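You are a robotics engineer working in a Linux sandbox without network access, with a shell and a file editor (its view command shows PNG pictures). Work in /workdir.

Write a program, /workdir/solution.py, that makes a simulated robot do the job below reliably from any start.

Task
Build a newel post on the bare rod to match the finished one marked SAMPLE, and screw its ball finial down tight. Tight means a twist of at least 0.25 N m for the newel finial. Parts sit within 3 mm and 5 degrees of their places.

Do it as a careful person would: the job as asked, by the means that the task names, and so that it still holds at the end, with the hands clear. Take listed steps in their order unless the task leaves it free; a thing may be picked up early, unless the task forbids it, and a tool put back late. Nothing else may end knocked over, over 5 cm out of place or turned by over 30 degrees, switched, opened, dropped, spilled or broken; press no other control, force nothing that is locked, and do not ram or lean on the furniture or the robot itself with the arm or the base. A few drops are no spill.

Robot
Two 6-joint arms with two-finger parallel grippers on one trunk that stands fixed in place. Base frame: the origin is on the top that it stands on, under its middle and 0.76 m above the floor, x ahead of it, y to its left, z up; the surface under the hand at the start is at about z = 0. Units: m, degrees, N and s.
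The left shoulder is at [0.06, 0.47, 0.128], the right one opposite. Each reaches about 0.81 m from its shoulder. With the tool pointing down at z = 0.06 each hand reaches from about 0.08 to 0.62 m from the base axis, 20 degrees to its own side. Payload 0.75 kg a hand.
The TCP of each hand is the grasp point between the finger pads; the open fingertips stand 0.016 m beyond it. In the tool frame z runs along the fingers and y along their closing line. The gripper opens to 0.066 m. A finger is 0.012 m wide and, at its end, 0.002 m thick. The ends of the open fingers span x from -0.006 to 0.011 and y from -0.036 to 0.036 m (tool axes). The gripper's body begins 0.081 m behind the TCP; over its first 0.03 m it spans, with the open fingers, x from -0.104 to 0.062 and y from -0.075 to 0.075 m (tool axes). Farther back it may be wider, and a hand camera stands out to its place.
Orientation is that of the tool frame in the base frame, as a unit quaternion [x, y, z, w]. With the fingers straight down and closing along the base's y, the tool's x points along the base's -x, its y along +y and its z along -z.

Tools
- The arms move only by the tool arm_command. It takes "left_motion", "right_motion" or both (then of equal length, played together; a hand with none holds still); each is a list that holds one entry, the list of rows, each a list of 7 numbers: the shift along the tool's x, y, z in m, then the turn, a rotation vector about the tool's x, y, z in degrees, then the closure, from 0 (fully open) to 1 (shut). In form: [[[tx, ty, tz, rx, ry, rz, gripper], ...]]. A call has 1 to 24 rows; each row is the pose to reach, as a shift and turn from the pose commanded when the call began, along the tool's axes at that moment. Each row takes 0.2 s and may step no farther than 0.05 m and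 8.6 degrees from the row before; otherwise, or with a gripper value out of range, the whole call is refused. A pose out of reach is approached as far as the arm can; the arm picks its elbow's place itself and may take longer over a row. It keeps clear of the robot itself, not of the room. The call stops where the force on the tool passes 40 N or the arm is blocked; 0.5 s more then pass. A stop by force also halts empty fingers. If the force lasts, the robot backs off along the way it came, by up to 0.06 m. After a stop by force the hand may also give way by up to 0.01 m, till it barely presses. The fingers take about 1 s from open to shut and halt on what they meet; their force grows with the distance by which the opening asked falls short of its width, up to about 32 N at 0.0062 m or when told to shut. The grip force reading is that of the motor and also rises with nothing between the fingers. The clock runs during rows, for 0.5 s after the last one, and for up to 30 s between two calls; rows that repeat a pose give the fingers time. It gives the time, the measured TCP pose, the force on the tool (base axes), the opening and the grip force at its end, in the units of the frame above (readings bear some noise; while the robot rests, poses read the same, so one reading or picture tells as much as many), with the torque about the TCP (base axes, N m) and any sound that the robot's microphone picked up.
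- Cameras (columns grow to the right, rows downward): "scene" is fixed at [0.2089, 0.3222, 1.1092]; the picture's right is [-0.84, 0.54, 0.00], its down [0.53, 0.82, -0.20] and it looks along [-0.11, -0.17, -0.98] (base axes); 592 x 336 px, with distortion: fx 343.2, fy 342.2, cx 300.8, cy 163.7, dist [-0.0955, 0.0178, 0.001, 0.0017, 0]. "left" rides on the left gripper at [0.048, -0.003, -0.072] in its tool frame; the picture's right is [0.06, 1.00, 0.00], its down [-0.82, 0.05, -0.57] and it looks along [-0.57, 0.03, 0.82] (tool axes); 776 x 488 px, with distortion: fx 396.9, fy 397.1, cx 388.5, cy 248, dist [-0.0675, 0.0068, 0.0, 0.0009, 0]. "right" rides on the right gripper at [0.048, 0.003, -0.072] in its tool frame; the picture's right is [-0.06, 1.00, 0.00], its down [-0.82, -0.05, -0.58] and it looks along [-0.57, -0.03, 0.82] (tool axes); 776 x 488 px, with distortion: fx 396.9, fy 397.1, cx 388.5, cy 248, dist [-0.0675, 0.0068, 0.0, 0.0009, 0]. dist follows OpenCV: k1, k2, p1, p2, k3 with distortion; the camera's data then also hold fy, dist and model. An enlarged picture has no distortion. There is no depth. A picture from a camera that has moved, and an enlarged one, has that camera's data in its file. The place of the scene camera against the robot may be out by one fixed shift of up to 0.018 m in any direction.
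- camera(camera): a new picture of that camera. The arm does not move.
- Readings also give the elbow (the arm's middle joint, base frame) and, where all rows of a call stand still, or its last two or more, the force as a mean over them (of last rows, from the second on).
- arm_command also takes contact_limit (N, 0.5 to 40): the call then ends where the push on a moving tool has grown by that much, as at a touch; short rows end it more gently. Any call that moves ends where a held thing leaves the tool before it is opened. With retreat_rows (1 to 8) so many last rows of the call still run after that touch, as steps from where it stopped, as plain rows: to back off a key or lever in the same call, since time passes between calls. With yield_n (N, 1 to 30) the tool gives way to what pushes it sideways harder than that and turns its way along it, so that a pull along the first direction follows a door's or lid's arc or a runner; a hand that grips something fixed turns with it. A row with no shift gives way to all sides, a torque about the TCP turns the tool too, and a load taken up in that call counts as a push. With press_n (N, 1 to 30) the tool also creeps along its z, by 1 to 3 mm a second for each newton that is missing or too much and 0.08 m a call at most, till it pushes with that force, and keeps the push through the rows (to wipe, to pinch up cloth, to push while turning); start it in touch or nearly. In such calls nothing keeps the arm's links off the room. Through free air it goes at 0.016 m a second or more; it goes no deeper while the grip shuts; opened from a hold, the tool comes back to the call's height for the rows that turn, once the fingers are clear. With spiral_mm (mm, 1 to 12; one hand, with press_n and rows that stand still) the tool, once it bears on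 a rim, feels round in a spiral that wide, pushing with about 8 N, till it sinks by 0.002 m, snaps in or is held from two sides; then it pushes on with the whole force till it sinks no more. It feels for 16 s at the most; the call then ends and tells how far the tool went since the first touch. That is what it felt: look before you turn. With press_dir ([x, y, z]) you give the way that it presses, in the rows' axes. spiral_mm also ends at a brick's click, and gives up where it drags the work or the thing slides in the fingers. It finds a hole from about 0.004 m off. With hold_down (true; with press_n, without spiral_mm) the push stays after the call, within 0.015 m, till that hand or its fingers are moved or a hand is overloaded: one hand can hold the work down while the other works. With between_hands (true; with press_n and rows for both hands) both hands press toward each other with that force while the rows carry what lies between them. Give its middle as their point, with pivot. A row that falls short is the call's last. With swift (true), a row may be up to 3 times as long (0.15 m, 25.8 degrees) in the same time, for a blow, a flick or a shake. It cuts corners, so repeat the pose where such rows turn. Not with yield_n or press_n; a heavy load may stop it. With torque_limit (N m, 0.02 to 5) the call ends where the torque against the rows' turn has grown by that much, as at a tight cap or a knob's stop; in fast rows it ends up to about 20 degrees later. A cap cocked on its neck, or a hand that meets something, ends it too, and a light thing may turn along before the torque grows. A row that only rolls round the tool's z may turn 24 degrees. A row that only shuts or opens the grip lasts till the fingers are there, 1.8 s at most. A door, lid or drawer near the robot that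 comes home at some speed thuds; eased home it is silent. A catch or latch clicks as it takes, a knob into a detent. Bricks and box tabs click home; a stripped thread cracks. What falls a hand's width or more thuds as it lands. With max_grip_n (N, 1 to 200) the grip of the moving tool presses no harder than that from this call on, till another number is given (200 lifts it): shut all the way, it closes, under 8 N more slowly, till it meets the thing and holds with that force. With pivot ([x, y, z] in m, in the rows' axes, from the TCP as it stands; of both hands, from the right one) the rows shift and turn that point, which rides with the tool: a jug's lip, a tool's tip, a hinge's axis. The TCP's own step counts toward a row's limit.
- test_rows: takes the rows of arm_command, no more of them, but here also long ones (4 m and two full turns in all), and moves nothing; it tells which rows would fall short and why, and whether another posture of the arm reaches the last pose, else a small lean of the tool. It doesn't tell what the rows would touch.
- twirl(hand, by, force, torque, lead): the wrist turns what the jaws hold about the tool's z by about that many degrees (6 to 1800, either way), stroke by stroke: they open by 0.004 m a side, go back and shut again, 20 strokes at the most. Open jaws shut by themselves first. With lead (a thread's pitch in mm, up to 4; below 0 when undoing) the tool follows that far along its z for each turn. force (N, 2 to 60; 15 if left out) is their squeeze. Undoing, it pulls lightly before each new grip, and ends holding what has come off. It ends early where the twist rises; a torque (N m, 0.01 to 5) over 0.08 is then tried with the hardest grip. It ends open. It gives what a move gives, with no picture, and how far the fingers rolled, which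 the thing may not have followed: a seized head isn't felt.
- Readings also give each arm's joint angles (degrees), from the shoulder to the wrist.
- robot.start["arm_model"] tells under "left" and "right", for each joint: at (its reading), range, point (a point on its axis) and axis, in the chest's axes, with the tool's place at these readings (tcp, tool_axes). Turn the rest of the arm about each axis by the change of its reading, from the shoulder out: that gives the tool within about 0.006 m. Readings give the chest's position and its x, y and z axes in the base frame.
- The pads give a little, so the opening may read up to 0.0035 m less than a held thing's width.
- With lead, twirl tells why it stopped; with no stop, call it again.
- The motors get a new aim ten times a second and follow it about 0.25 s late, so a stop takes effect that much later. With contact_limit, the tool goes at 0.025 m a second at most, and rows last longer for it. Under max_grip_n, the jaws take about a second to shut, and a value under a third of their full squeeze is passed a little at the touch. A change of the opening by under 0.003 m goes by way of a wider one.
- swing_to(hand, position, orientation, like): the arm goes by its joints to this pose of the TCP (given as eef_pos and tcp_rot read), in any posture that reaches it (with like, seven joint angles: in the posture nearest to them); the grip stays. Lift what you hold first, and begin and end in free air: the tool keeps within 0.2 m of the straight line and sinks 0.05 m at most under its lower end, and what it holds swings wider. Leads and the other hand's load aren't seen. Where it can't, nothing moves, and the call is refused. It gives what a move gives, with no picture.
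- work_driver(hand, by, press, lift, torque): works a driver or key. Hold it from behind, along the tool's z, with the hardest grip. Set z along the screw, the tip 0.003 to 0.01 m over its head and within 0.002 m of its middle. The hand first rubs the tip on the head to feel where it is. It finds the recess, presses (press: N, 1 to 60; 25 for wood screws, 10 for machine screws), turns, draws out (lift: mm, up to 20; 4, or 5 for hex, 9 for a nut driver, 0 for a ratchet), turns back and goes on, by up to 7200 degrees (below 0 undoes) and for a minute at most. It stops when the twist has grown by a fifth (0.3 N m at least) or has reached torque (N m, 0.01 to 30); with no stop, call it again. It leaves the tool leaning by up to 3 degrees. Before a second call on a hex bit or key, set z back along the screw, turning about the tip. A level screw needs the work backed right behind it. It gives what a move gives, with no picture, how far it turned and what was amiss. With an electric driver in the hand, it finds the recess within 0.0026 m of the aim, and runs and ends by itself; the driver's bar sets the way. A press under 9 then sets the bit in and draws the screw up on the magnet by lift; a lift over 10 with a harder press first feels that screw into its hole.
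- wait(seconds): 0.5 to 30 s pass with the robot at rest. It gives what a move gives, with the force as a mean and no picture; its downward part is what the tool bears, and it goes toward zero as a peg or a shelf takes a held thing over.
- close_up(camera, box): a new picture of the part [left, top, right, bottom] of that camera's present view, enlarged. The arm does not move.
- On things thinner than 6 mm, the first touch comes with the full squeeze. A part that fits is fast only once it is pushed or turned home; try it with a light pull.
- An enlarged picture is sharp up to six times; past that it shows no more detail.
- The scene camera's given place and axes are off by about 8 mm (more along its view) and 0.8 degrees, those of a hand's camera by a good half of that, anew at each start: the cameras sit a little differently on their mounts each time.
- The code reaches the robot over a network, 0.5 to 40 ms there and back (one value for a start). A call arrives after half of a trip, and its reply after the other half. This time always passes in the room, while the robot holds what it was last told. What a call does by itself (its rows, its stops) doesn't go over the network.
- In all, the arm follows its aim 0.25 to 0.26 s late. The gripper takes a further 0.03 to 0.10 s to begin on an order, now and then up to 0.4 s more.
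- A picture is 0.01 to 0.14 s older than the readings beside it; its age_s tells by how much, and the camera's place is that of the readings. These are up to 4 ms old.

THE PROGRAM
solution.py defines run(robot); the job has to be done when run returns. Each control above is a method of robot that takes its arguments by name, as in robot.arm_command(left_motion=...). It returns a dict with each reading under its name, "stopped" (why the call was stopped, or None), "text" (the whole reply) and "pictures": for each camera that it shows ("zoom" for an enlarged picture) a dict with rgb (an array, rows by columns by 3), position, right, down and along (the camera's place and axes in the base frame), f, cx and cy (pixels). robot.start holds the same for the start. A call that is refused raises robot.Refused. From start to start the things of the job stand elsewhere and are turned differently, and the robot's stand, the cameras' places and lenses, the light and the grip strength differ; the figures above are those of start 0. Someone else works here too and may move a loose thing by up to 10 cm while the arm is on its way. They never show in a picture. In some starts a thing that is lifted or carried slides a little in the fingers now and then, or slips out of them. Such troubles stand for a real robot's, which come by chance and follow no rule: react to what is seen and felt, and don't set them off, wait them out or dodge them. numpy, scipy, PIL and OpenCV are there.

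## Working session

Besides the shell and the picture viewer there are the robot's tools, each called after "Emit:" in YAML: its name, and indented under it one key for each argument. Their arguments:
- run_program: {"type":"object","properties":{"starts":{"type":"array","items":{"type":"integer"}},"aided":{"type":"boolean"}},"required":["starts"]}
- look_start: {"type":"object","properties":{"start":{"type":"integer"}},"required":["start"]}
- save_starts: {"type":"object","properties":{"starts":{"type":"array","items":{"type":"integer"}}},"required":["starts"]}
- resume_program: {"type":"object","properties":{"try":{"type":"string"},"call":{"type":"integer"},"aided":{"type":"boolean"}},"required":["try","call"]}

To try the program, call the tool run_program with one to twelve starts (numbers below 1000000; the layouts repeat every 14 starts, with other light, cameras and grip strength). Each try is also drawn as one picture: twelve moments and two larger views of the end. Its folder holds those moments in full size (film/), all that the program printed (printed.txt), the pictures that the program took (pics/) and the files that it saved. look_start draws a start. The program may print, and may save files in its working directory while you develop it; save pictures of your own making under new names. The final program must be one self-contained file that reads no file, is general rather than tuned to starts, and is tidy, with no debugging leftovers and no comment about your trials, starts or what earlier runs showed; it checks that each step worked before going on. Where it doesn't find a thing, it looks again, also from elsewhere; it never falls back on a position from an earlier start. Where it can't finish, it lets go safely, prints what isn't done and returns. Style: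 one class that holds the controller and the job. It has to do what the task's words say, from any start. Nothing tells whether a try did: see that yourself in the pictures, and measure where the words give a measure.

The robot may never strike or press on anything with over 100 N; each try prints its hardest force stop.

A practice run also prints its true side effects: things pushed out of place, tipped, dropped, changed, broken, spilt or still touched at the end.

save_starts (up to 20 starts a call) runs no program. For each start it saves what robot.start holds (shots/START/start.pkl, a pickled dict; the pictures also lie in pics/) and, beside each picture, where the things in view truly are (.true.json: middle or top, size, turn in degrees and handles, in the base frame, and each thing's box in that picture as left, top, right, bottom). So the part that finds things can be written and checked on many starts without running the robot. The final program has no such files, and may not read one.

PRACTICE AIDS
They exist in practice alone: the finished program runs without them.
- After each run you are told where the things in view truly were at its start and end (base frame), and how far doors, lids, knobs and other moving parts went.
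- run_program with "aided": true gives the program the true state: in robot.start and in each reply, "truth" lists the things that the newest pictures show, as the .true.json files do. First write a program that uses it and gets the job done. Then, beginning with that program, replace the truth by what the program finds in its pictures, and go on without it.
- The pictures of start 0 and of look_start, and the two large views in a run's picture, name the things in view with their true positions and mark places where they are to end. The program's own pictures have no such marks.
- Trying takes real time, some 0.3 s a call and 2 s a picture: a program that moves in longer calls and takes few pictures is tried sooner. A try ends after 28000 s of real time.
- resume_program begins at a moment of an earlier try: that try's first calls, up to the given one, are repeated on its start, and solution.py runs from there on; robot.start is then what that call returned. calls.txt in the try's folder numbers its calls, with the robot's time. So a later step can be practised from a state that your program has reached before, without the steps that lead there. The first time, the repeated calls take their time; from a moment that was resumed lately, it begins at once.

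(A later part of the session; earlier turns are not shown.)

View /workdir/v.png

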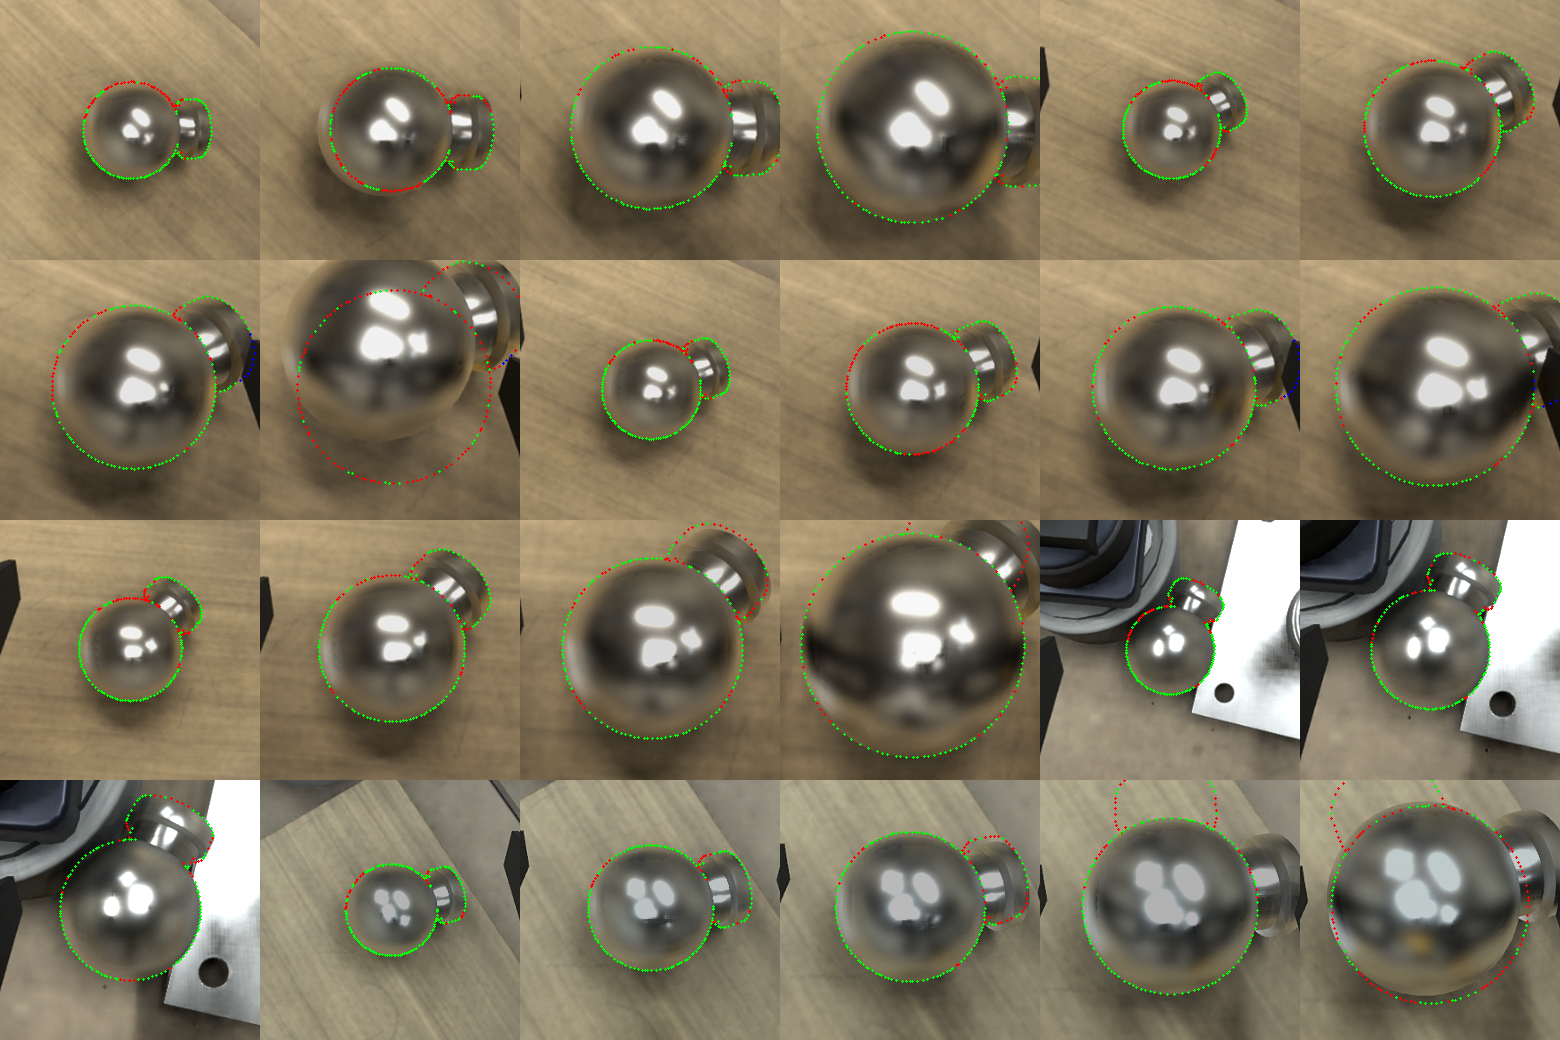

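```bash
cd /workdir && cat mk.sh && wc -l src/*.py && cat src/a_head.py
```

```text
#!/bin/bash
cd /workdir
if [ -n "$1" ]; then cat src/[a-y]*.py dev/devbase.py $1 > solution.py; else cat src/*.py > solution.py; fi
python3 -m py_compile solution.py
  298 src/a_head.py
  585 src/b_vision.py
  370 src/c_ctrl.py
  671 src/d_job.py
    2 src/z_tail.py
 1926 total
"""Build a newel post on the bare rod to match the sample, and screw its finial tight.

One hand carries the parts with its fingers leaning, so that its camera looks straight down
and the rod passes the gripper while a part is lowered to its seat. The hand that reaches
over the rod upright then turns the finial down. Lengths are in metres, angles in degrees.
"""
import contextlib
import functools
import itertools
from types import SimpleNamespace

import cv2
import numpy as np
from scipy.optimize import least_squares, linear_sum_assignment
from scipy.spatial.distance import cdist
from scipy.spatial.transform import Rotation

UP = np.array([0.0, 0.0, 1.0])

# The arm: link lengths, joint ranges, and how far a joint rests from its command.
ELBOW_OFFSET, UPPER_ARM, FOREARM, WRIST_TO_TCP, LINK_RADIUS = 0.06, 0.30, 0.30, 0.20, 0.033
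LEAST_REACH = 0.188
JOINT_LOW = np.array([-175.0, -104.0, 2.0, -175.0, -105.0, -175.0])
JOINT_HIGH = np.array([175.0, 70.0, 178.0, 175.0, 126.0, 175.0])
JOINT_PLAY = np.array([0.13, 0.92, 0.50, 0.13, 0.20, 0.18])
JOINT_SAG = np.array([0.0, -1.13, -0.45, 0.0, 0.0, 0.0])
JOINT_SCATTER = np.array([0.09, 0.14, 0.21, 0.16, 0.18, 0.14])
SAG_PER_METRE = np.array([0.4, 3.0, 2.0, 1.0, 1.0, 1.0])
FULL_OPENING = 0.066
PAD_X = 0.0025
PINCH = np.array([PAD_X, 0.0, 0.009])
BALL_DEPTH = 0.006

# The robot's own mast and arm bases, as upright cylinders (x, y, radius, top, rounding of the top).
# The mast is taken stouter than it is, since a hand knows its place against it only to a centimetre.
ROBOT_POSTS = [(0.0, 0.0, 0.055, 0.04, 0.0), (0.0, 0.0, 0.042, 0.09, 0.0), (0.0, 0.0, 0.032, 1.0, 0.0),
               (0.06, 0.47, 0.105, 0.025, 0.0), (0.06, 0.47, 0.075, 0.16, 0.0),
               (0.06, -0.47, 0.105, 0.025, 0.0), (0.06, -0.47, 0.075, 0.16, 0.0)]
MAST_CLEARANCE = 0.085

# Outline of a fingertip in tool axes (y from the inner face), as the hand camera sees it.
FINGER_OUTLINE = np.array([[0.0147, 0.0050, -0.010], [0.0077, 0.0002, 0.016],
                           [-0.0027, 0.0002, 0.016], [-0.0096, 0.0019, -0.006]])

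# The foot plate with its rod, and the board that the parts wait on.
PLATE_HALF, PLATE_TOP, FIRST_SEAT, BOLT_OFFSET, BOLT_RADIUS = 0.07, 0.008, 0.010, 0.0542, 0.0054
ROD_RADIUS, ROD_TIP_RADIUS, ROD_TOP = 0.005, 0.004, 0.237
BOARD_TOP, BORE_RIM, POST_RADIUS = 0.015, 0.0075, 0.03
THREAD_PITCH, THREAD_START, FINIAL_START, FINIAL_GAP, TIGHT_TORQUE = 0.0015, 0.2153, 0.234, 0.0108, 0.25

# The lean of the fingers that lets the rod pass the gripper, how high over the rod a part arrives,
# and a height that clears both posts.
THREADING_LEAN, HOVER, CLEAR_HEIGHT = 44, 0.04, 0.36
ATTEMPTS = 6

# The stages of coming down on a part: the height over it, the length of a row, and how far round it is sought.
APPROACH = [(0.1, 0.03, 0.025), (0.045, 0.015, 0.006), (0.02, 0.007, 0.004), (0, 0.004, 0.003), (0, 0.004, 0.003)]

# Views of the plate as (distance, lean, twist), and how far the six joints and a camera's mount may be out.
CALIBRATION_VIEWS = [(0.41, 40, 25), (0.38, 45, 70), (0.37, 25, 45)]
CALIBRATION_DOUBT = np.array([1.4, 0.7, 0.7, 3.0, 3.0, 3.0, 0.4, 0.4, 0.4])

# The shares of red, green and blue in the bench's colour, for a camera without a cast.
BENCH_TINT = np.array([1.12, 1.02, 0.86])

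# Lengths of confirmed edge that hint at a part, and that leave no doubt of it.
FAINT, PLAIN = 0.046, 0.06

# Where a hand looks for things on its own side of the bench, the nearest place first.
SEARCH_SPOTS = [(0.12, 0.17), (0.14, 0.28), (0.2, 0.05), (0.26, 0.22), (0.06, 0.14), (0.3, 0.0)]

# Where it looks for a part, one view after the other, from where the part was last.
SURVEY_OFFSETS = np.array([(0, 0, 0), (0, 0, 0), (0.05, 0.05, 0), (-0.1, 0, 0), (0.12, 0, 0), (0, -0.12, 0),
                           (0, 0.12, 0)])


def turned_part(outline, circles, grip, brass=False, toppled=0):
    """A part of revolution: outline and crisp circles as (radius, height), and the height of its waist, to hold it by.

    Its crown is the height of the point that shows best from above. One that can topple then tilts by `toppled`.
    """
    outline = np.array(outline, float)
    return SimpleNamespace(outline=outline, circles=circles, grip=grip, brass=brass, toppled=toppled,
                           radius=outline[:, 0].max(), height=outline[-1, 1],
                           crown=outline[-1, 1] if circles else grip)


def ball_outline(radius, middle, latitude):
    """Outline of a ball from this latitude up to its top."""
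    angles = np.radians(np.linspace(latitude, 90, 21))
    return list(zip(radius * np.cos(angles), middle + radius * np.sin(angles)))


FINIAL = "finial"
PARTS = {
    "foot cover": turned_part(
        [(0.030, 0.0003), (0.030, 0.0140), (0.0263, 0.0144), (0.0263, 0.0181), (0.0225, 0.0185),
         (0.0225, 0.022)], [(BORE_RIM, 0.022), (0.0222, 0.022), (0.026, 0.0182)], 0.009),
    "tube": turned_part(
        [(0.019, 0.0), (0.019, 0.055)], [(BORE_RIM, 0.055), (0.019, 0.055)], 0.035, toppled=90),
    "collar": turned_part(
        [(0.0255, 0.0003), (0.0255, 0.0128), (0.0217, 0.0132), (0.0217, 0.016)],
        [(BORE_RIM, 0.016), (0.0214, 0.016)], 0.009, brass=True),
    "urn": turned_part(
        [(0.018, 0.0), (0.0172, 0.005), (0.0142, 0.011), (0.021, 0.0183), (0.0275, 0.029), (0.0288, 0.036),
         (0.0288, 0.040), (0.0257, 0.0465), (0.018, 0.053), (0.018, 0.060)],
        [(BORE_RIM, 0.060), (0.018, 0.060)], 0.037, toppled=72),
    "bead": turned_part(
        [(0.0135, 0.0), (0.0186, 0.004), (0.0223, 0.009), (0.0242, 0.0135), (0.026, 0.0165), (0.0249, 0.0198),
         (0.0267, 0.023), (0.0249, 0.0262), (0.026, 0.0295), (0.0242, 0.0325), (0.0223, 0.037), (0.0186, 0.042),
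         (0.0135, 0.046)], [(BORE_RIM, 0.046)], 0.023, brass=True, toppled=90),
    "neck ring": turned_part(
        [(0.022, 0.0003), (0.022, 0.0128), (0.0187, 0.0132), (0.0187, 0.016)],
        [(BORE_RIM, 0.016), (0.0184, 0.016)], 0.009),
    FINIAL: turned_part(
        [(0.0152, 0.0), (0.0152, 0.0068), (0.0122, 0.008)] + ball_outline(0.0236, 0.0357, -61),
        [], 0.0357, toppled=76),
}


def top_of(stack):
    """The height that these parts come to on the plate."""
    return FIRST_SEAT + sum(PARTS[name].height for name in stack)


def stacked(stack):
    """The rod with these parts on it, from the plate up, as one part."""
    outlines = [PARTS[name].outline * [1, 0.9999] + [0, top_of(stack[:i])] for i, name in enumerate(stack)]
    if FINIAL not in stack:
        outlines.append([(ROD_RADIUS, top_of(stack)), (ROD_RADIUS, ROD_TOP)])
    return turned_part(np.vstack(outlines), [], 0.0)


# ---------------------------------------------------------------- geometry

def turn(axis, degrees):
    """The rotation matrix about the x, y or z axis."""
    i, j = {"x": (1, 2), "y": (2, 0), "z": (0, 1)}[axis]
    matrix = np.eye(3)
    matrix[i, i] = matrix[j, j] = np.cos(np.radians(degrees))
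    matrix[j, i] = np.sin(np.radians(degrees))
    matrix[i, j] = -matrix[j, i]
    return matrix


def from_rotvec(degrees):
    return Rotation.from_rotvec(degrees, degrees=True).as_matrix()


def to_rotvec(matrix):
    return Rotation.from_matrix(matrix).as_rotvec(degrees=True)


def unit(vector):
    return vector / (np.linalg.norm(vector, axis=-1, keepdims=True) + 1e-12)


def level_distance(a, b):
    return np.hypot(*(a[:2] - b[:2]))


def heading(azimuth):
    return np.array([np.cos(np.radians(azimuth)), np.sin(np.radians(azimuth)), 0.0])


def bearing(vector):
    return np.degrees(np.arctan2(vector[1], vector[0]))


def fan(step, widest):
    """Angles to both sides of 0, the smallest first."""
    return sorted(range(-widest, widest + 1, step), key=abs)


def straight_line(start, end, step, angle):
    """Poses on the straight way between two poses, at most this step and this angle apart."""
    spin = to_rotvec(start[1].T @ end[1])
    count = int(max(np.linalg.norm(end[0] - start[0]) / step, np.linalg.norm(spin) / angle)) + 1
    return [(start[0] + (end[0] - start[0]) * t, start[1] @ from_rotvec(spin * t))
            for t in np.arange(1, count + 1) / count]


def leaning_tool(azimuth, lean):
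    """Tool axes with level jaws, the fingers leaning toward the azimuth and the camera on top."""
    return turn("z", azimuth) @ turn("y", 180 - lean) @ turn("z", 180)


def tool_angles(tool):
    """The azimuth and the lean of a tool with level jaws."""
    azimuth = bearing(np.cross(UP, tool[:, 1]))
    return azimuth, np.degrees(np.arctan2(tool[:, 2] @ heading(azimuth), -tool[2, 2]))


def forward_kinematics(arm, q):
    axes = turn("z", arm.sense * q[0]) @ turn("y", q[1])
    point = arm.shoulder + axes @ [ELBOW_OFFSET, 0, UPPER_ARM]
    axes = axes @ turn("y", q[2])
    point = point + FOREARM * axes[:, 2]
    axes = axes @ turn("z", arm.sense * q[3]) @ turn("y", q[4]) @ turn("z", arm.sense * q[5])
    return point + WRIST_TO_TCP * axes[:, 2], axes


def in_range(q, margin):
    return np.all(q > JOINT_LOW + margin) and np.all(q < JOINT_HIGH - margin)


def inverse_kinematics(arm, point, axes, margin=0.0):
    """Joint angles with the wrist bent forward, or None where the pose is out of reach."""
    wrist = point - WRIST_TO_TCP * axes[:, 2] - arm.shoulder
    reach, upper = np.linalg.norm(wrist), np.hypot(ELBOW_OFFSET, UPPER_ARM)
    if reach > upper + FOREARM - 0.001 - 0.002 * margin:
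        return None
    crook = np.degrees(np.arctan2(ELBOW_OFFSET, UPPER_ARM))
    at_shoulder = np.degrees(np.arccos((upper**2 + reach**2 - FOREARM**2) / (2 * upper * reach)))
    at_elbow = np.degrees(np.arccos((upper**2 + FOREARM**2 - reach**2) / (2 * upper * FOREARM)))
    waist = bearing(wrist)
    shoulder = np.degrees(np.arctan2(np.hypot(*wrist[:2]), wrist[2])) - at_shoulder - crook
    elbow = 180 - at_elbow + crook
    rest = (turn("z", waist) @ turn("y", shoulder + elbow)).T @ axes
    q = np.array([arm.sense * waist, shoulder, elbow, arm.sense * bearing(rest[:, 2]),
                  np.degrees(np.arccos(np.clip(rest[2, 2], -1, 1))),
                  arm.sense * bearing([-rest[2, 0], rest[2, 1]])])
    return q if in_range(q, margin) else None


def box_points(x, y, z, counts):
    grids = [np.linspace(*span, count) for span, count in zip((x, y, z), counts)]
    return np.stack(np.meshgrid(*grids), -1).reshape(-1, 3)


def surface_points(part):
    """Points on a cylinder round the part, in its own axes."""
    return np.array([part.radius * heading(angle) + height * UP
                     for angle in range(0, 360, 30) for height in (0, part.height)])


@functools.cache
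def finger_points(opening):
    """Points over both fingers, in tool axes."""
    points = [(x, side * (opening / 2 + y), 0.016 - 0.068 * t)
              for t in np.linspace(0, 1, 9) for side in (-1, 1)
              for x in (-0.003 - 0.023 * t, PAD_X, 0.008 + 0.020 * t)
              for y in (0.004 * t, 0.003 + 0.010 * t + 0.014 * t * t)]
    roots = [box_points((-0.022, 0.022), (side * opening / 2, side * (opening / 2 + 0.028)),
                        (-0.081, -0.05), (3, 3, 3)) for side in (-1, 1)]
    return np.vstack([points] + roots)


HAND_BODY = np.vstack([
    box_points((-0.032, 0.024), (-0.075, 0.075), (-0.111, -0.081), (4, 11, 2)),
    box_points((-0.035, 0.024), (-0.035, 0.035), (-0.23, -0.11), (3, 4, 7)),
    box_points((0.044, 0.062), (-0.012, 0.012), (-0.090, -0.070), (2, 3, 2)),
    [(x, y, z) for y in (-0.023, 0.0, 0.023)
     for x, z in ((-0.103, -0.094), (-0.113, -0.116), (-0.084, -0.103), (-0.064, -0.112))]])


def link_points(arm, q):
    """Points along the middle of the upper arm and the forearm."""
    upper = turn("z", arm.sense * q[0]) @ turn("y", q[1])
    elbow = arm.shoulder + upper @ [ELBOW_OFFSET, 0, UPPER_ARM]
    return np.vstack([arm.shoulder + np.outer(np.linspace(0.15, UPPER_ARM, 6), upper[:, 2]),
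                      elbow + np.outer(np.linspace(0, FOREARM, 11), (upper @ turn("y", q[2]))[:, 2])])


def gap_to_posts(points, posts):
    """Least distance from the points to upright cylinders given as (x, y, radius, top, rounding)."""
    x, y, radius, top, rounding = np.asarray(posts, float).T
    sideways = np.hypot(points[:, :1] - x, points[:, 1:2] - y) - radius + rounding
    above = points[:, 2:] - top + rounding
    outside = np.hypot(np.maximum(sideways, 0), np.maximum(above, 0))
    return (outside + np.minimum(np.maximum(sideways, above), 0) - rounding).min()


def lying_axes(part, azimuth):
    """The axes of a toppled part whose foot points toward the azimuth."""
    return turn("z", azimuth) @ turn("y", -part.toppled)


def is_lying(axes):
    return axes[2, 2] < 0.7


def waist_height(part, axes):
    """The height of a part's waist over the floor that it rests on with these axes."""
    return ((part.outline - [0, part.grip]) @ [np.hypot(*axes[:2, 2]), -axes[2, 2]]).max()


def resting_foot(part, spot, axes):
    """The foot of a part that rests with these axes, and with its waist over this spot of the floor."""
    return spot + waist_height(part, axes) * UP - part.grip * axes[:, 2]


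def cylinder_round(name, foot):
    """An upright cylinder that takes in a standing part."""
    part = PARTS[name]
    return (*foot[:2], part.radius, foot[2] + part.height, part.radius if name == FINIAL else 0.0)
```

```bash
cd /workdir && cat src/b_vision.py
```

```text
# ---------------------------------------------------------------- vision

def make_view(picture, position=None, axes=None, rgb=None):
    """A picture with its lens and the camera's pose; `blind` marks what the robot itself hides."""
    if axes is None:
        position = np.array(picture["position"], float)
        axes = np.stack([picture["right"], picture["down"], picture["along"]], 1)
        axes = Rotation.from_matrix(axes).as_matrix()
    if rgb is None:
        rgb = np.asarray(picture["rgb"], np.float32)
        rgb = rgb * np.float32(140 / max(np.percentile(rgb, 70), 20))
    smooth = cv2.GaussianBlur(rgb, (0, 0), 0.9)
    return SimpleNamespace(
        rgb=rgb, position=position, axes=axes, blind=np.zeros(rgb.shape[:2], np.uint8), heeded=1, fields={},
        focal=np.array([picture["f"], picture.get("fy", picture["f"])]),
        centre=np.array([picture["cx"], picture["cy"]]),
        dist=np.array(picture.get("dist", np.zeros(5)), float),
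        gradient=[cv2.Sobel(smooth, -1, *order, ksize=3) / 8 for order in ((1, 0), (0, 1))])


def colour_gains(view):
    """The gains that take a camera's colour cast out, from a view that shows mostly the bench."""
    pixels = view.rgb[::4, ::4].reshape(-1, 3) + 1
    light = pixels.mean(1)
    unclipped = pixels.max(1) < 0.97 * pixels.max()
    lit = pixels[unclipped & (light >= np.median(light[unclipped]))]
    return np.float32(BENCH_TINT / np.median(lit / lit.mean(1, keepdims=True), axis=0))


def true_colours(view, gains):
    """A view's picture without its camera's colour cast. What dazzles the camera stays white."""
    return np.minimum(view.rgb * gains, view.rgb.max() * gains.min())


def ignore_backdrop(view, backdrop):
    """Heed only those edges of a view that lie where it differs from an earlier one of the same scene."""
    now, before = (cv2.GaussianBlur(picture.rgb, (0, 0), 1.5) + 5 for picture in (view, backdrop))
    change = np.abs(now - np.median(now / before, axis=(0, 1)) * before).max(2)
    slope = np.hypot(*backdrop.gradient).max(2)
    changed = (change > 5 + cv2.dilate(slope, np.ones((5, 5)))).astype(np.uint8)
    changed = cv2.dilate(cv2.morphologyEx(changed, cv2.MORPH_OPEN, np.ones((3, 3))), np.ones((11, 11)))
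    view.heeded, view.fields = changed[..., None], {}
    view.gradient = [gradient * view.heeded for gradient in view.gradient]


def project(view, points):
    """The pixels at which a view shows these points."""
    local = (points - view.position) @ view.axes
    flat = np.clip(local[..., :2] / np.maximum(local[..., 2:], 1e-4), -1.6, 1.6)
    x, y = flat[..., 0], flat[..., 1]
    k1, k2, p1, p2 = view.dist[:4]
    r2 = x * x + y * y
    scale = 1 + k1 * r2 + k2 * r2 * r2
    bent = np.stack([x * scale + 2 * p1 * x * y + p2 * (r2 + 2 * x * x),
                     y * scale + p1 * (r2 + 2 * y * y) + 2 * p2 * x * y], -1)
    return bent * view.focal + view.centre


def sample(image, pixels, outside=0):
    """The image's values at an array of pixel positions."""
    flat = pixels.reshape(-1, 2).astype(np.float32)
    padded = np.vstack([flat, np.zeros((-len(flat) % 1024, 2), np.float32)]).reshape(-1, 1024, 2)
    values = cv2.remap(image, padded, None, cv2.INTER_LINEAR, borderValue=[outside] * 4)
    return values.reshape(-1, *image.shape[2:])[:len(flat)].reshape(*pixels.shape[:-1], *image.shape[2:])


def is_visible(view, pixels):
    return sample(view.blind, pixels, outside=1) == 0


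def mask_post(view, foot, stack):
    """Mark the part of a view that the parts on a rod hide."""
    rims = np.vstack([circle_edges(foot + height * UP, POST_RADIUS, 12) for height in (0, top_of(stack))])
    cv2.fillConvexPoly(view.blind, cv2.convexHull(project(view, rims[:, :3]).astype(np.int32)), 1)


def brassiness(rgb):
    """1 for the deep yellow of brass, 0 for steel and wood."""
    red, green, blue = np.moveaxis(rgb, -1, 0)
    return np.clip(((np.minimum(red, 1.3 * green) - blue) / (red + green + blue + 30) - 0.21) / 0.06, 0, 1)


def edge_field(rgb, blur):
    """The picture's edges as vectors of length up to 1, whatever their contrast.

    A vector points at twice the angle of the edge's normal, so that it doesn't matter which
    side of the edge is the brighter.
    """
    def doubled_slope(width):
        smooth = cv2.GaussianBlur(rgb, (0, 0), width)
        slope = (cv2.Sobel(smooth, -1, 1, 0, ksize=3) + 1j * cv2.Sobel(smooth, -1, 0, 1, ksize=3)) / 8
        return (slope * slope).sum(2)

    sharp, soft = doubled_slope(blur), doubled_slope(3 * blur)
    nearby = cv2.dilate(np.abs(sharp), np.ones((2 * int(blur + 0.8) + 1,) * 2))
    field = sharp / (0.8 * nearby + 2 * np.abs(soft) + 20 / blur**2)
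    return np.dstack([field.real, field.imag]).astype(np.float32)


def level_grid(centre, half, step, height):
    """A square of points round the centre, at this height."""
    ticks = np.arange(-half, half + step / 2, step)
    x, y = np.meshgrid(centre[0] + ticks, centre[1] + ticks)
    return np.dstack([x, y, np.full_like(x, height)])


def circle_edges(centre, radius, count):
    """Points and tangents of a level circle."""
    angle = (np.arange(count) + 0.5) * 2 * np.pi / count
    out = np.stack([np.cos(angle), np.sin(angle), 0 * angle], 1)
    return np.hstack([np.asarray(centre) + radius * out, np.cross(UP, out)])


def line_edges(start, end, count):
    start, end = np.asarray(start, float), np.asarray(end, float)
    points = start + (np.arange(count)[:, None] + 0.5) / count * (end - start)
    return np.hstack([points, np.tile(unit(end - start), (count, 1))])


def plate_edges():
    corners = np.array([[1, 1], [-1, 1], [-1, -1], [1, -1], [1, 1]])
    sides = [line_edges([*a, PLATE_TOP], [*b, PLATE_TOP], 20)
             for a, b in zip(PLATE_HALF * corners, PLATE_HALF * corners[1:])]
    bolts = [circle_edges([*c, PLATE_TOP], BOLT_RADIUS, 16) for c in BOLT_OFFSET * corners[:4]]
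    return np.vstack(sides + bolts)


def rod_edges(camera, bare_from):
    """The flanks and the tip of the rod, as seen from a camera placed in the plate's axes, and their weights.

    The flanks count for less the more the camera looks along them.
    """
    distance = np.hypot(*camera[:2])
    spread = np.degrees(np.arccos(min(ROD_RADIUS / distance, 1)))
    feet = [ROD_RADIUS * heading(bearing(camera) + side * spread) for side in (-1, 1)]
    count = int(min(6 + 120 * (ROD_TOP - bare_from), 1 + 400 * distance))
    flanks = [line_edges(foot + (bare_from + 0.003) * UP, foot + (ROD_TOP - 0.001) * UP, count) for foot in feet]
    weights = np.r_[np.full(2 * count, 0.5 / max(count, 15)), np.full(24, 1 / 24)]
    return np.vstack(flanks + [circle_edges(ROD_TOP * UP, ROD_TIP_RADIUS, 24)]), weights


def part_edges(part, camera, spacing=0.003):
    """The silhouette and the crisp circles that a camera sees of a part, all in the part's axes."""
    outline = np.vstack([[0, part.outline[0, 1]], part.outline, [0, part.height]])
    runs = np.diff(outline, axis=0)
    normals = unit(runs[:, ::-1] * [1, -1])
    distance, toward = np.hypot(*camera[:2]), bearing(camera)
    least = 0.013 / np.linalg.norm(camera - part.height * UP)
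    edges = [circle_edges(height * UP, radius, int(max(6.3 * radius, least) / spacing))
             for radius, height in part.circles]
    for (radius, height), run, (out, up), before, ahead in zip(outline[1:], runs[1:], normals[1:], normals, runs):
        if (ahead[0] * run[1] - ahead[1] * run[0] > 0
                and all(np.hypot(radius - r, height - z) > 0.001 for r, z in part.circles)):
            corner = circle_edges(height * UP, radius, int(6.3 * radius / spacing))
            sight = np.stack([corner[:, :2] @ camera[:2] / radius - radius, 0 * corner[:, 0] + camera[2] - height], 1)
            edges.append(corner[(sight @ before) * (sight @ [out, up]) < 0])
        grazing = (radius * out - (camera[2] - height) * up) / (distance * out + 1e-9)
        if abs(grazing) < 1:
            for side in (-1, 1):
                flank = heading(toward + side * np.degrees(np.arccos(grazing)))
                start = radius * flank + height * UP
                edges.append(line_edges(start, start + run[0] * flank + run[1] * UP, round(np.hypot(*run) / spacing)))
    return unhidden(np.vstack(edges), part, camera)


def unhidden(edges, part, camera):
    """The edges that the part doesn't hide from the camera."""
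    rays = edges[:, None, :3] + np.geomspace(0.001, 0.25, 24)[:, None] * unit(camera - edges[:, None, :3])
    solid = np.interp(rays[..., 2], part.outline[:, 1], part.outline[:, 0], left=0, right=0) - 0.0003
    return edges[np.all(np.linalg.norm(rays[..., :2], axis=2) > solid, axis=1)]


def finger_edges(opening):
    outlines = [FINGER_OUTLINE * [1, side, 1] + [0, side * opening / 2, 0] for side in (-1, 1)]
    return np.vstack([line_edges(a, b, 14) for outline in outlines for a, b in zip(outline, outline[1:])])


def placed(edges, position, axes):
    """Edges, as rows of a point and a tangent, taken from a thing's own axes to its place."""
    return np.hstack([edges[:, :3] @ axes.T + position, edges[:, 3:] @ axes.T])


def edge_pixels(view, edges):
    """Where the edges lie in the picture, and their normals there."""
    pixels = project(view, edges[:, :3])
    along = unit(project(view, edges[:, :3] + 1e-4 * edges[:, 3:]) - pixels)
    return pixels, along[:, ::-1] * [1, -1]


def match_edges(view, pixels, normals, reach):
    """The offset along each normal to the best edge within reach, and whether there is one."""
    offsets = np.arange(-reach - 3, reach + 3.01, 0.25)
    probes = pixels[:, None] + offsets[:, None] * normals[:, None]
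    probes = probes + np.multiply.outer([-1.3, 0, 1.3], normals[:, None, ::-1] * [1, -1])
    dx, dy = (sample(gradient, probes).mean(0) for gradient in view.gradient)
    nx, ny = normals[:, None, :1], normals[:, None, 1:]
    across = np.linalg.norm(dx * nx + dy * ny, axis=2)
    aligned = across > 1.5 * np.linalg.norm(dy * nx - dx * ny, axis=2)
    centre = across[:, 12:-12]
    peak = (centre >= across[:, 11:-13]) & (centre > across[:, 13:-11]) & aligned[:, 12:-12]
    crispness = centre - (across[:, :-24] + across[:, 24:]) / 3
    offsets = offsets[12:-12]
    worth = peak * np.sqrt(np.clip(crispness - 1, 0, 20)) * np.exp(-(offsets / reach) ** 2)
    return offsets[worth.argmax(1)], worth.max(1) > 0


def fit_pose(view, model, position, axes, position_doubt, angle_doubt, reaches=(6, 4, 3, 2, 2), pivot=None):
    """Move a model until its edges lie on the picture's. The doubts say how far it may go.

    The model is a function of the camera's place in the model's axes. The result's `support`
    is the share of the visible edges that the picture confirms.
    """
    pivot = np.zeros(3) if pivot is None else pivot
    doubt = np.r_[np.broadcast_to(position_doubt, 3), np.broadcast_to(angle_doubt, 3)]

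    def pose(x):
        moved = from_rotvec(x[3:] * doubt[3:]) @ axes
        return position + x[:3] * doubt[:3] + (axes - moved) @ pivot, moved

    def misfit(x):
        origin, moved = pose(x)
        error = ((project(view, points @ moved.T + origin) - targets) * normals).sum(1)
        soft = np.sign(error) * np.sqrt(np.log1p((error / scale) ** 2)) * scale
        return np.r_[soft / 1.2, x]

    x = np.zeros(6)
    for reach in reaches:
        origin, moved = pose(x)
        edges = model((view.position - origin) @ moved)
        pixels, normals = edge_pixels(view, placed(edges, origin, moved))
        visible = is_visible(view, pixels)
        offsets, found = match_edges(view, pixels, normals, reach)
        found &= visible
        points, normals, scale = edges[found, :3], normals[found], reach / 3
        targets = pixels[found] + offsets[found, None] * normals
        x = least_squares(misfit, x, max_nfev=12).x
    origin, moved = pose(x)
    confirmed = found & (np.abs(offsets) < 1.3)
    return SimpleNamespace(position=origin, axes=moved, edges=edges, confirmed=confirmed, visible=visible,
                           support=confirmed.sum() / max(visible.sum(), 0.4 * len(visible)))


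def best_fit(fits):
    return max(fits, key=lambda fit: fit.support)


def edge_agreement(view, edges, points, blur=1.5):
    """How well the picture bears out each edge, from -1 to 1, if it is moved to these points."""
    if blur not in view.fields:
        view.fields[blur] = edge_field(view.rgb, blur) * (view.blind == 0)[..., None] * view.heeded
    _, normals = edge_pixels(view, edges)
    wanted = (normals[:, 0] + 1j * normals[:, 1]) ** 2
    found = sample(view.fields[blur], project(view, points))
    return found[..., 0] * wanted.real + found[..., 1] * wanted.imag


def best_shift(view, edges, shifts, blur=1.5):
    """Of these shifts of the edges, the one that suits the picture best, with its score."""
    scores = edge_agreement(view, edges, edges[:, :3] + shifts[:, None], blur).mean(1)
    return shifts[scores.argmax()], scores.max()


def fit_part(view, part, position, search, depth):
    """Fit a standing part to a view, within `search` sideways and `depth` up or down."""
    def shifted(start, half, step, blur):
        count = 2 * int(half / step) + 1
        edges = placed(part_edges(part, view.position - start, 0.004), start, np.eye(3))
        shifts = box_points((-half, half), (-half, half), (0, 0), (count, count, 1))
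        shift, score = best_shift(view, edges, shifts, blur)
        return score, start + shift

    sight = position + part.grip * UP - view.position
    pixel = np.linalg.norm(sight) / view.focal[0]
    if search > 20 * pixel:
        position = shifted(position, search, 3 * pixel, 3.0)[1]
    swell = depth * part.radius / np.linalg.norm(sight) / pixel
    rises = np.linspace(-depth, depth, 2 * int(np.ceil(swell / 2)) + 1)
    guesses = [shifted(position + rise * sight / sight[2], min(search, 20 * pixel), 1.5 * pixel, 1.5) for rise in rises]
    return best_fit(fit_pose(view, lambda camera: part_edges(part, camera), start, np.eye(3),
                             (0.003, 0.003, 0.002), (0.3, 0.3, 0.01), (3, 2, 2))
                    for _, start in sorted(guesses, key=lambda guess: -guess[0])[:3])


def on_floor(view, part, position, floor):
    """Where a part would stand on a floor of this height, with its crown at the same place in the picture."""
    sight = position + part.crown * UP - view.position
    return position + (floor - position[2]) * sight / sight[2]


def fit_standing(view, part, guess, search):
    """Fit a part that stands on the board or, if the picture clearly says so, on the bench."""
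    board, bench = (fit_part(view, part, on_floor(view, part, guess, floor), search, 0.003) for floor in (BOARD_TOP, 0))
    return bench if bench.support > board.support + 0.1 else board


def fit_lying(view, part, spot, search, azimuths=range(0, 360, 10)):
    """Fit a part that lies on the board or on the bench, with its foot toward one of the azimuths.

    Its `position` is the spot under its waist, and its `support` that of its foot or its body, whichever is less.
< truncated lines 300-308 >
...fts, 2.5)
        guesses.append((score, foot + shift, axes))

    def refined(foot, axes):
        fit = fit_pose(view, lambda camera: part_edges(part, camera, 0.002), foot, axes, 0.003, (3, 3, 5),
                       (6, 4, 3, 2), part.grip * UP)
        at_foot = fit.edges[:, 2] < 0.014
        fit.support = min(fit.confirmed[end].sum() / max(fit.visible[end].sum(), 0.6 * end.sum(), 1)
                          for end in (at_foot, ~at_foot))
        fit.position = fit.position - resting_foot(part, np.zeros(3), fit.axes)
        return fit

    return best_fit(refined(foot, axes) for _, foot, axes in sorted(guesses, key=lambda guess: -guess[0])[:4])


def fit_crown(view, part, crown):
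    """Fit the top face of a part, or its ball, to a view from above, however the rest of it is tilted."""
    if part.circles:
        radius = part.outline[-1, 0]
        part = turned_part([(radius, part.height - 0.0001), (radius, part.height)], part.circles, part.height)
    fit = fit_part(view, part, crown - part.crown * UP, 0.001, 0.001)
    if fit.support < 0.7:
        fit = best_fit([fit, fit_part(view, part, crown - part.crown * UP, 0.012, 0.008)])
    fit.position = fit.position + part.crown * fit.axes[:, 2]
    return fit


def rod_lean(view, plate, stack, half):
    """The small rotation of a fitted plate that puts its rod, which ends at its tip, on the picture's."""
    edges, weights = rod_edges((view.position - plate.position) @ plate.axes, top_of(stack))
    flanks = edges[edges[:, 2] < ROD_TOP - 1e-6, :2][[0, -1]]
    beyond = [line_edges([*flank, ROD_TOP + 0.005], [*flank, ROD_TOP + 0.02], 5) for flank in flanks]
    edges, weights = np.vstack([edges, *beyond]), np.r_[weights, np.full(10, -0.04)]
    shifts = level_grid([0, 0], half, 0.0005, 0).reshape(-1, 3)
    standing = placed(edges, plate.position, plate.axes)
    points = standing[:, :3] + shifts[:, None] * edges[:, 2:3] / ROD_TOP
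    shift = shifts[(edge_agreement(view, standing, points) @ weights).argmax()]
    return from_rotvec(np.degrees(np.cross(UP, shift) / ROD_TOP))


def fit_post(view, position, axes, stack, doubt):
    """Fit the plate and its rod to a view, tilting them by about `doubt` degrees at the most.

    The result's `tip` is the top of the rod, and it has a support for the plate and for the rod.
    """
    def plate_model(camera):
        return unhidden(plate_edges(), stacked(stack), camera)

    edges = placed(plate_model((view.position - position) @ axes), position, axes)
    shift, _ = best_shift(view, edges, level_grid([0, 0], 0.02, 0.001, 0).reshape(-1, 3))
    plate = best_fit(fit_pose(view, plate_model, start, axes, (0.03, 0.03, 0.007 * doubt), (doubt, doubt, 4),
                              (8, 6, 4, 3)) for start in (position, position + shift))
    axes = rod_lean(view, plate, stack, min(0.008 * doubt, 0.016)) @ plate.axes
    rod, weights = rod_edges((view.position - plate.position) @ axes, top_of(stack))
    fit = fit_pose(view, lambda camera: np.vstack([plate_model(camera), rod]), plate.position, axes,
                   (0.01, 0.01, 0.007 * doubt), (doubt / 2, doubt / 2, 2), (4, 3, 2, 2))
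    fit.rod_support = np.average(fit.confirmed[-len(rod):], weights=weights)
    fit.plate_support, fit.tip = plate.support, fit.position + ROD_TOP * fit.axes[:, 2]
    return fit


def peaks(scores, count, spacing):
    """The indices of the highest places of a map, at least `spacing` cells apart."""
    tops = scores >= cv2.dilate(scores, np.ones((2 * spacing + 1,) * 2))
    return sorted(zip(*np.nonzero(tops & (scores > 0))), key=lambda cell: -scores[cell])[:count]


def search_plates(view, centre, half):
    """The two most plate-like places within `half` of the centre, as (position, yaw)."""
    step, size = 0.002, 56
    grid = level_grid(centre, half + size * step, step, PLATE_TOP)
    pixels = project(view, grid)
    seen = cv2.erode(is_visible(view, pixels).astype(np.uint8), np.ones((5, 5)))
    field = edge_field(sample(view.rgb, pixels), 1.2) * seen[..., None]
    poses, maps = list(itertools.product(range(0, 90, 3), (0.96, 1.0, 1.04))), []
    for yaw, scale in poses:
        edges = placed(plate_edges(), np.zeros(3), turn("z", yaw))
        cells = np.round(edges[:, :2] * scale / step).astype(int) + size
        wanted = -(edges[:, 3] + 1j * edges[:, 4]) ** 2
        template = np.zeros((2 * size + 1, 2 * size + 1, 2), np.float32)
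        np.add.at(template, (cells[:, 1], cells[:, 0]), np.stack([wanted.real, wanted.imag], 1))
        maps.append(cv2.matchTemplate(field, template, cv2.TM_CCORR))
    best = np.argmax(maps, axis=0)
    return [(grid[row + size, column + size] * [1, 1, 0], poses[best[row, column]][0])
            for row, column in peaks(np.max(maps, axis=0), 2, 30)]


def is_post(fit):
    return fit.support > 0.6 and fit.rod_support > 0.55


def is_plate(fit):
    return fit.plate_support > 0.6


def find_post(view, centre, half, stack, doubt, proof=is_post):
    """The fit of the plate whose rod carries this stack, or None if the view doesn't show it."""
    fits = (fit_post(view, position, turn("z", yaw), stack, doubt)
            for position, yaw in search_plates(view, centre, half))
    return next(filter(proof, fits), None)


def find_plates(view, centre, half):
    """The fits of the plates near the centre, whatever stands on them."""
    fits = [fit_pose(view, lambda camera: plate_edges(), position, turn("z", yaw), 0.02, 1, (8, 6, 4, 3))
            for position, yaw in search_plates(view, centre, half)]
    return [fit for fit in fits if fit.support > 0.6]


def find_label(view, centre, half):
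    """The middle of the sample's red label, if it lies within `half` of the centre."""
    step = 0.002
    grid = level_grid(centre, half, step, PLATE_TOP)
    red, green, blue = np.moveaxis(sample(view.colours, project(view, grid)), -1, 0)
    mask = ((red > 2.2 * np.maximum(green, blue)) & (red > 70)).astype(np.uint8)
    count, labels = cv2.connectedComponents(cv2.morphologyEx(mask, cv2.MORPH_CLOSE, np.ones((7, 7))))
    blobs = [grid[labels == label] for label in range(1, count)]
    blobs = [blob for blob in blobs if 0.0004 < len(blob) * step**2 < 0.0025]
    return max(blobs, key=len).mean(0) * [1, 1, 0] if blobs else None


def warmth(view):
    """How much redder than the bench each pixel is: below -0.1 for steel that mirrors the ceiling."""
    if "warmth" not in view.fields:
        smooth = cv2.GaussianBlur(view.colours, (0, 0), 1.5) + 8
        ratio = np.log(smooth[..., 0] / smooth[..., 2])
        view.fields["warmth"] = ratio - np.median(ratio[(view.blind == 0) & (smooth.mean(2) > 70)])
    return view.fields["warmth"]


def steel_share(view, part, position):
    """The share of a standing part's top that has the colour of steel, seen from above."""
    top = sample(warmth(view), project(view, circle_edges(position + part.height * UP, 0.0105, 24)[:, :3]))
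    return np.mean(top < -0.04)


def evidence_for(view, part, position):
    """The length of the part's edges that a view from above bears out, less what it belies."""
    spacing = 0.002
    edges = placed(part_edges(part, view.position - position, spacing), position, np.eye(3))
    edges = edges[is_visible(view, project(view, edges[:, :3]))]
    length = spacing * (edge_agreement(view, edges, edges[:, :3], 1.0) - 0.2).sum()
    if not part.circles:
        length = (length + 0.04) * np.clip(2 * glint(view, part, position) - 0.2, 0, 1)
    if not part.brass:
        length *= np.clip((steel_share(view, part, position) - 0.4) / 0.3, 0, 1)
    return length * colour_match(view, part, position, (0.6, 0.75, 0.9, 1.0, 1.1))


def glint(view, part, position):
    """From 0 to 1, how clearly the middle of a polished ball mirrors a lamp while its rim stays dull."""
    rings = np.stack([circle_edges(position + part.grip * UP, share * part.radius, 40)[:, :3]
                      for share in (0.1, 0.2, 0.3, 0.4, 0.5, 0.8)])
    light = sample(view.rgb, project(view, rings)).mean(2)
    return np.clip(light[:-1].max() / (np.percentile(light[-1], 80) + 1) - 1, 0, 1)


def colour_match(view, part, position, radii=(0.6, 0.75, 0.9)):
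    """From 1 where the part's body shows the colour of its metal to 0 where it shows the other's."""
    sight = unit(view.position - position)
    across = unit(np.cross(sight, heading(30)))
    ring = circle_edges(np.zeros(3), part.radius, 40)[:, :2] @ [across, np.cross(sight, across)]
    points = position + part.grip * UP + np.multiply.outer(radii, ring)
    brass = brassiness(sample(view.colours, project(view, points))).mean(1).max()
    return np.clip(brass / 0.4 if part.brass else (0.6 - brass) / 0.3, 0, 1)


def find_parts(view, centres, reach, taken):
    """The evidence for each named part within reach of its centre, and its place. Some places are taken."""
    spots, claims, names = list(taken), {}, list(centres)
    for name, centre in centres.items():
        part, grid = PARTS[name], level_grid(centre, reach, 0.002, BOARD_TOP)
        rings = np.vstack([circle_edges(height * UP, radius, 20)
                           for radius, height in part.circles[:2] + [(part.radius, part.grip)]])
        scores = edge_agreement(view, placed(rings, centre, np.eye(3)), grid[:, :, None] + rings[:, :3]).mean(2)
        scores *= np.linalg.norm((grid - centre)[..., :2], axis=2) < reach
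        for cell in peaks(scores.astype(np.float32), 12, 12):
            claim = locate_part(view, part, grid[cell])
            spot = next((i for i, place in enumerate(spots) if level_distance(place, claim[1]) < 0.03), len(spots))
            if spot == len(spots):
                spots.append(claim[1])
            if claim[0] > claims.get((name, spot), [0])[0]:
                claims[name, spot] = claim
    free = range(len(taken), len(spots))
    table = np.array([[claims.get((name, spot), [0])[0] for spot in free] for name in names], ndmin=2)
    return {names[row]: claims[names[row], free[column]]
            for row, column in zip(*linear_sum_assignment(table, maximize=True)) if table[row, column] > FAINT}


def locate_part(view, part, guess):
    """The evidence for a part near the guess, on the board or on the bench, and its place on the board."""
    def matched(place):
        edges = placed(part_edges(part, view.position - place), place, np.eye(3))
        return place + best_shift(view, edges, level_grid([0, 0], 0.004, 0.0005, 0).reshape(-1, 3), 1.0)[0]

    places = [matched(on_floor(view, part, guess, floor)) for floor in (BOARD_TOP, 0)]
    return max(evidence_for(view, part, place) for place in places), places[0]


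def read_order(view, foot, axes):
    """The order of the parts on a finished post, by the outline and the colour at every height."""
    names = [name for name in PARTS if name != FINIAL]
    camera = (view.position - foot) @ axes

    @functools.cache
    def merit(name, below):
        part, height = PARTS[name], top_of(below) * UP
        edges = part_edges(turned_part(part.outline, [], 0.0), camera - height, 0.001)
        across = np.abs(edges[:, :3] @ unit(np.cross(UP, camera))) > 0.9 * np.hypot(*edges[:, :2].T)
        flanks = placed(edges[across], foot + axes @ height, axes)
        agreement = edge_agreement(view, flanks, flanks[:, :3]).mean()
        front = box_points((0, 0), (-0.008, 0.008), (0.003, part.height - 0.003), (1, 5, 9)) + height
        front = (front + [0.8 * part.radius, 0, 0]) @ (axes @ turn("z", bearing(camera))).T + foot
        brass = brassiness(sample(view.colours, project(view, front))).mean()
        return part.height * (agreement + 0.5 * (brass if part.brass else -brass))

    best = max(itertools.permutations(names),
               key=lambda order: sum(merit(name, frozenset(order[:i])) for i, name in enumerate(order)))
    return [*best, FINIAL]


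def fit_sample(view, plate):
    """The order of the parts on a finished post, and the share of its outline that then fits."""
    ball, top = PARTS[FINIAL], top_of(PARTS) - PARTS[FINIAL].height
    seat = plate.position + top * plate.axes[:, 2]
    edges = placed(part_edges(ball, view.position - seat), seat, np.eye(3))
    shift, _ = best_shift(view, edges, np.outer(np.linspace(-0.012, 0.012, 49), view.axes[:, 0]))
    axes = from_rotvec(np.degrees(np.cross(UP, shift)) / top) @ plate.axes
    order = read_order(view, plate.position, axes)
    fit = fit_pose(view, lambda camera: np.vstack([plate_edges(), part_edges(stacked(order), camera)]),
                   plate.position, axes, 0.005, 1, (4, 3, 2))
    return order, fit.confirmed[len(plate_edges()):].mean()


def side_axes(view, point):
    """Level toward the camera, level across its sight, and up, as the rows of a matrix."""
    toward = unit((view.position - point) * [1, 1, 0])
    return np.stack([toward, np.cross(UP, toward), UP])


def side_shifts(view, point, half, step):
    """Shifts across the sight of a camera that looks from the side."""
    count = 2 * int(half / step) + 1
    return box_points((0, 0), (-half, half), (-half, half), (1, count, count)) @ side_axes(view, point)


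def fit_tip(view, tip, stack, search):
    """Fit the top of the post to an enlarged view from the side. Its `position` is the tip's."""
    shoulder = max(THREAD_START, top_of(stack))
    thread = [(0.0045, shoulder + 0.0001), (0.0045, ROD_TOP - 0.002), (ROD_TIP_RADIUS, ROD_TOP - 0.0018),
              (ROD_TIP_RADIUS, ROD_TOP)]
    post = turned_part(np.vstack([stacked(stack).outline[:-1], [(ROD_RADIUS, shoulder)], thread]),
                       [(ROD_RADIUS, THREAD_START), (ROD_TIP_RADIUS, ROD_TOP)], 0.0)

    def top(camera):
        edges = part_edges(post, camera + ROD_TOP * UP, 0.001)
        return placed(edges[edges[:, 2] > ROD_TOP - 0.042], -ROD_TOP * UP, np.eye(3))

    edges = placed(top(view.position - tip), tip, np.eye(3))
    shifts = [best_shift(view, edges, side_shifts(view, tip, half, 0.0003))[0] for half in {0.003, search}]
    return best_fit(fit_pose(view, top, tip + shift, np.eye(3), 0.0005, 0.2, (4, 3)) for shift in shifts)


def fit_from_side(view, part, position, axes, slide, tilt):
    """Fit a part to an enlarged view from the side, if it may have slid and tilted this far."""
    middle, toward = part.crown * UP, side_axes(view, position)[0]
    shifts, guesses = side_shifts(view, position, slide, 0.0005), []
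    for angle in np.arange(-tilt, tilt + 0.1, 2):
        tilted = from_rotvec(angle * toward) @ axes
        start = position + (axes - tilted) @ middle
        edges = placed(part_edges(part, (view.position - start) @ tilted, 0.002), start, tilted)
        shift, score = best_shift(view, edges, shifts, 2.0)
        guesses.append((score - 0.002 * abs(angle) - 3 * np.linalg.norm(shift), start + shift, tilted))
    _, start, tilted = max(guesses, key=lambda guess: guess[0])
    return fit_pose(view, lambda camera: part_edges(part, camera, 0.0015), start, tilted,
                    0.001, 0.7, (5, 4, 3), middle)
```

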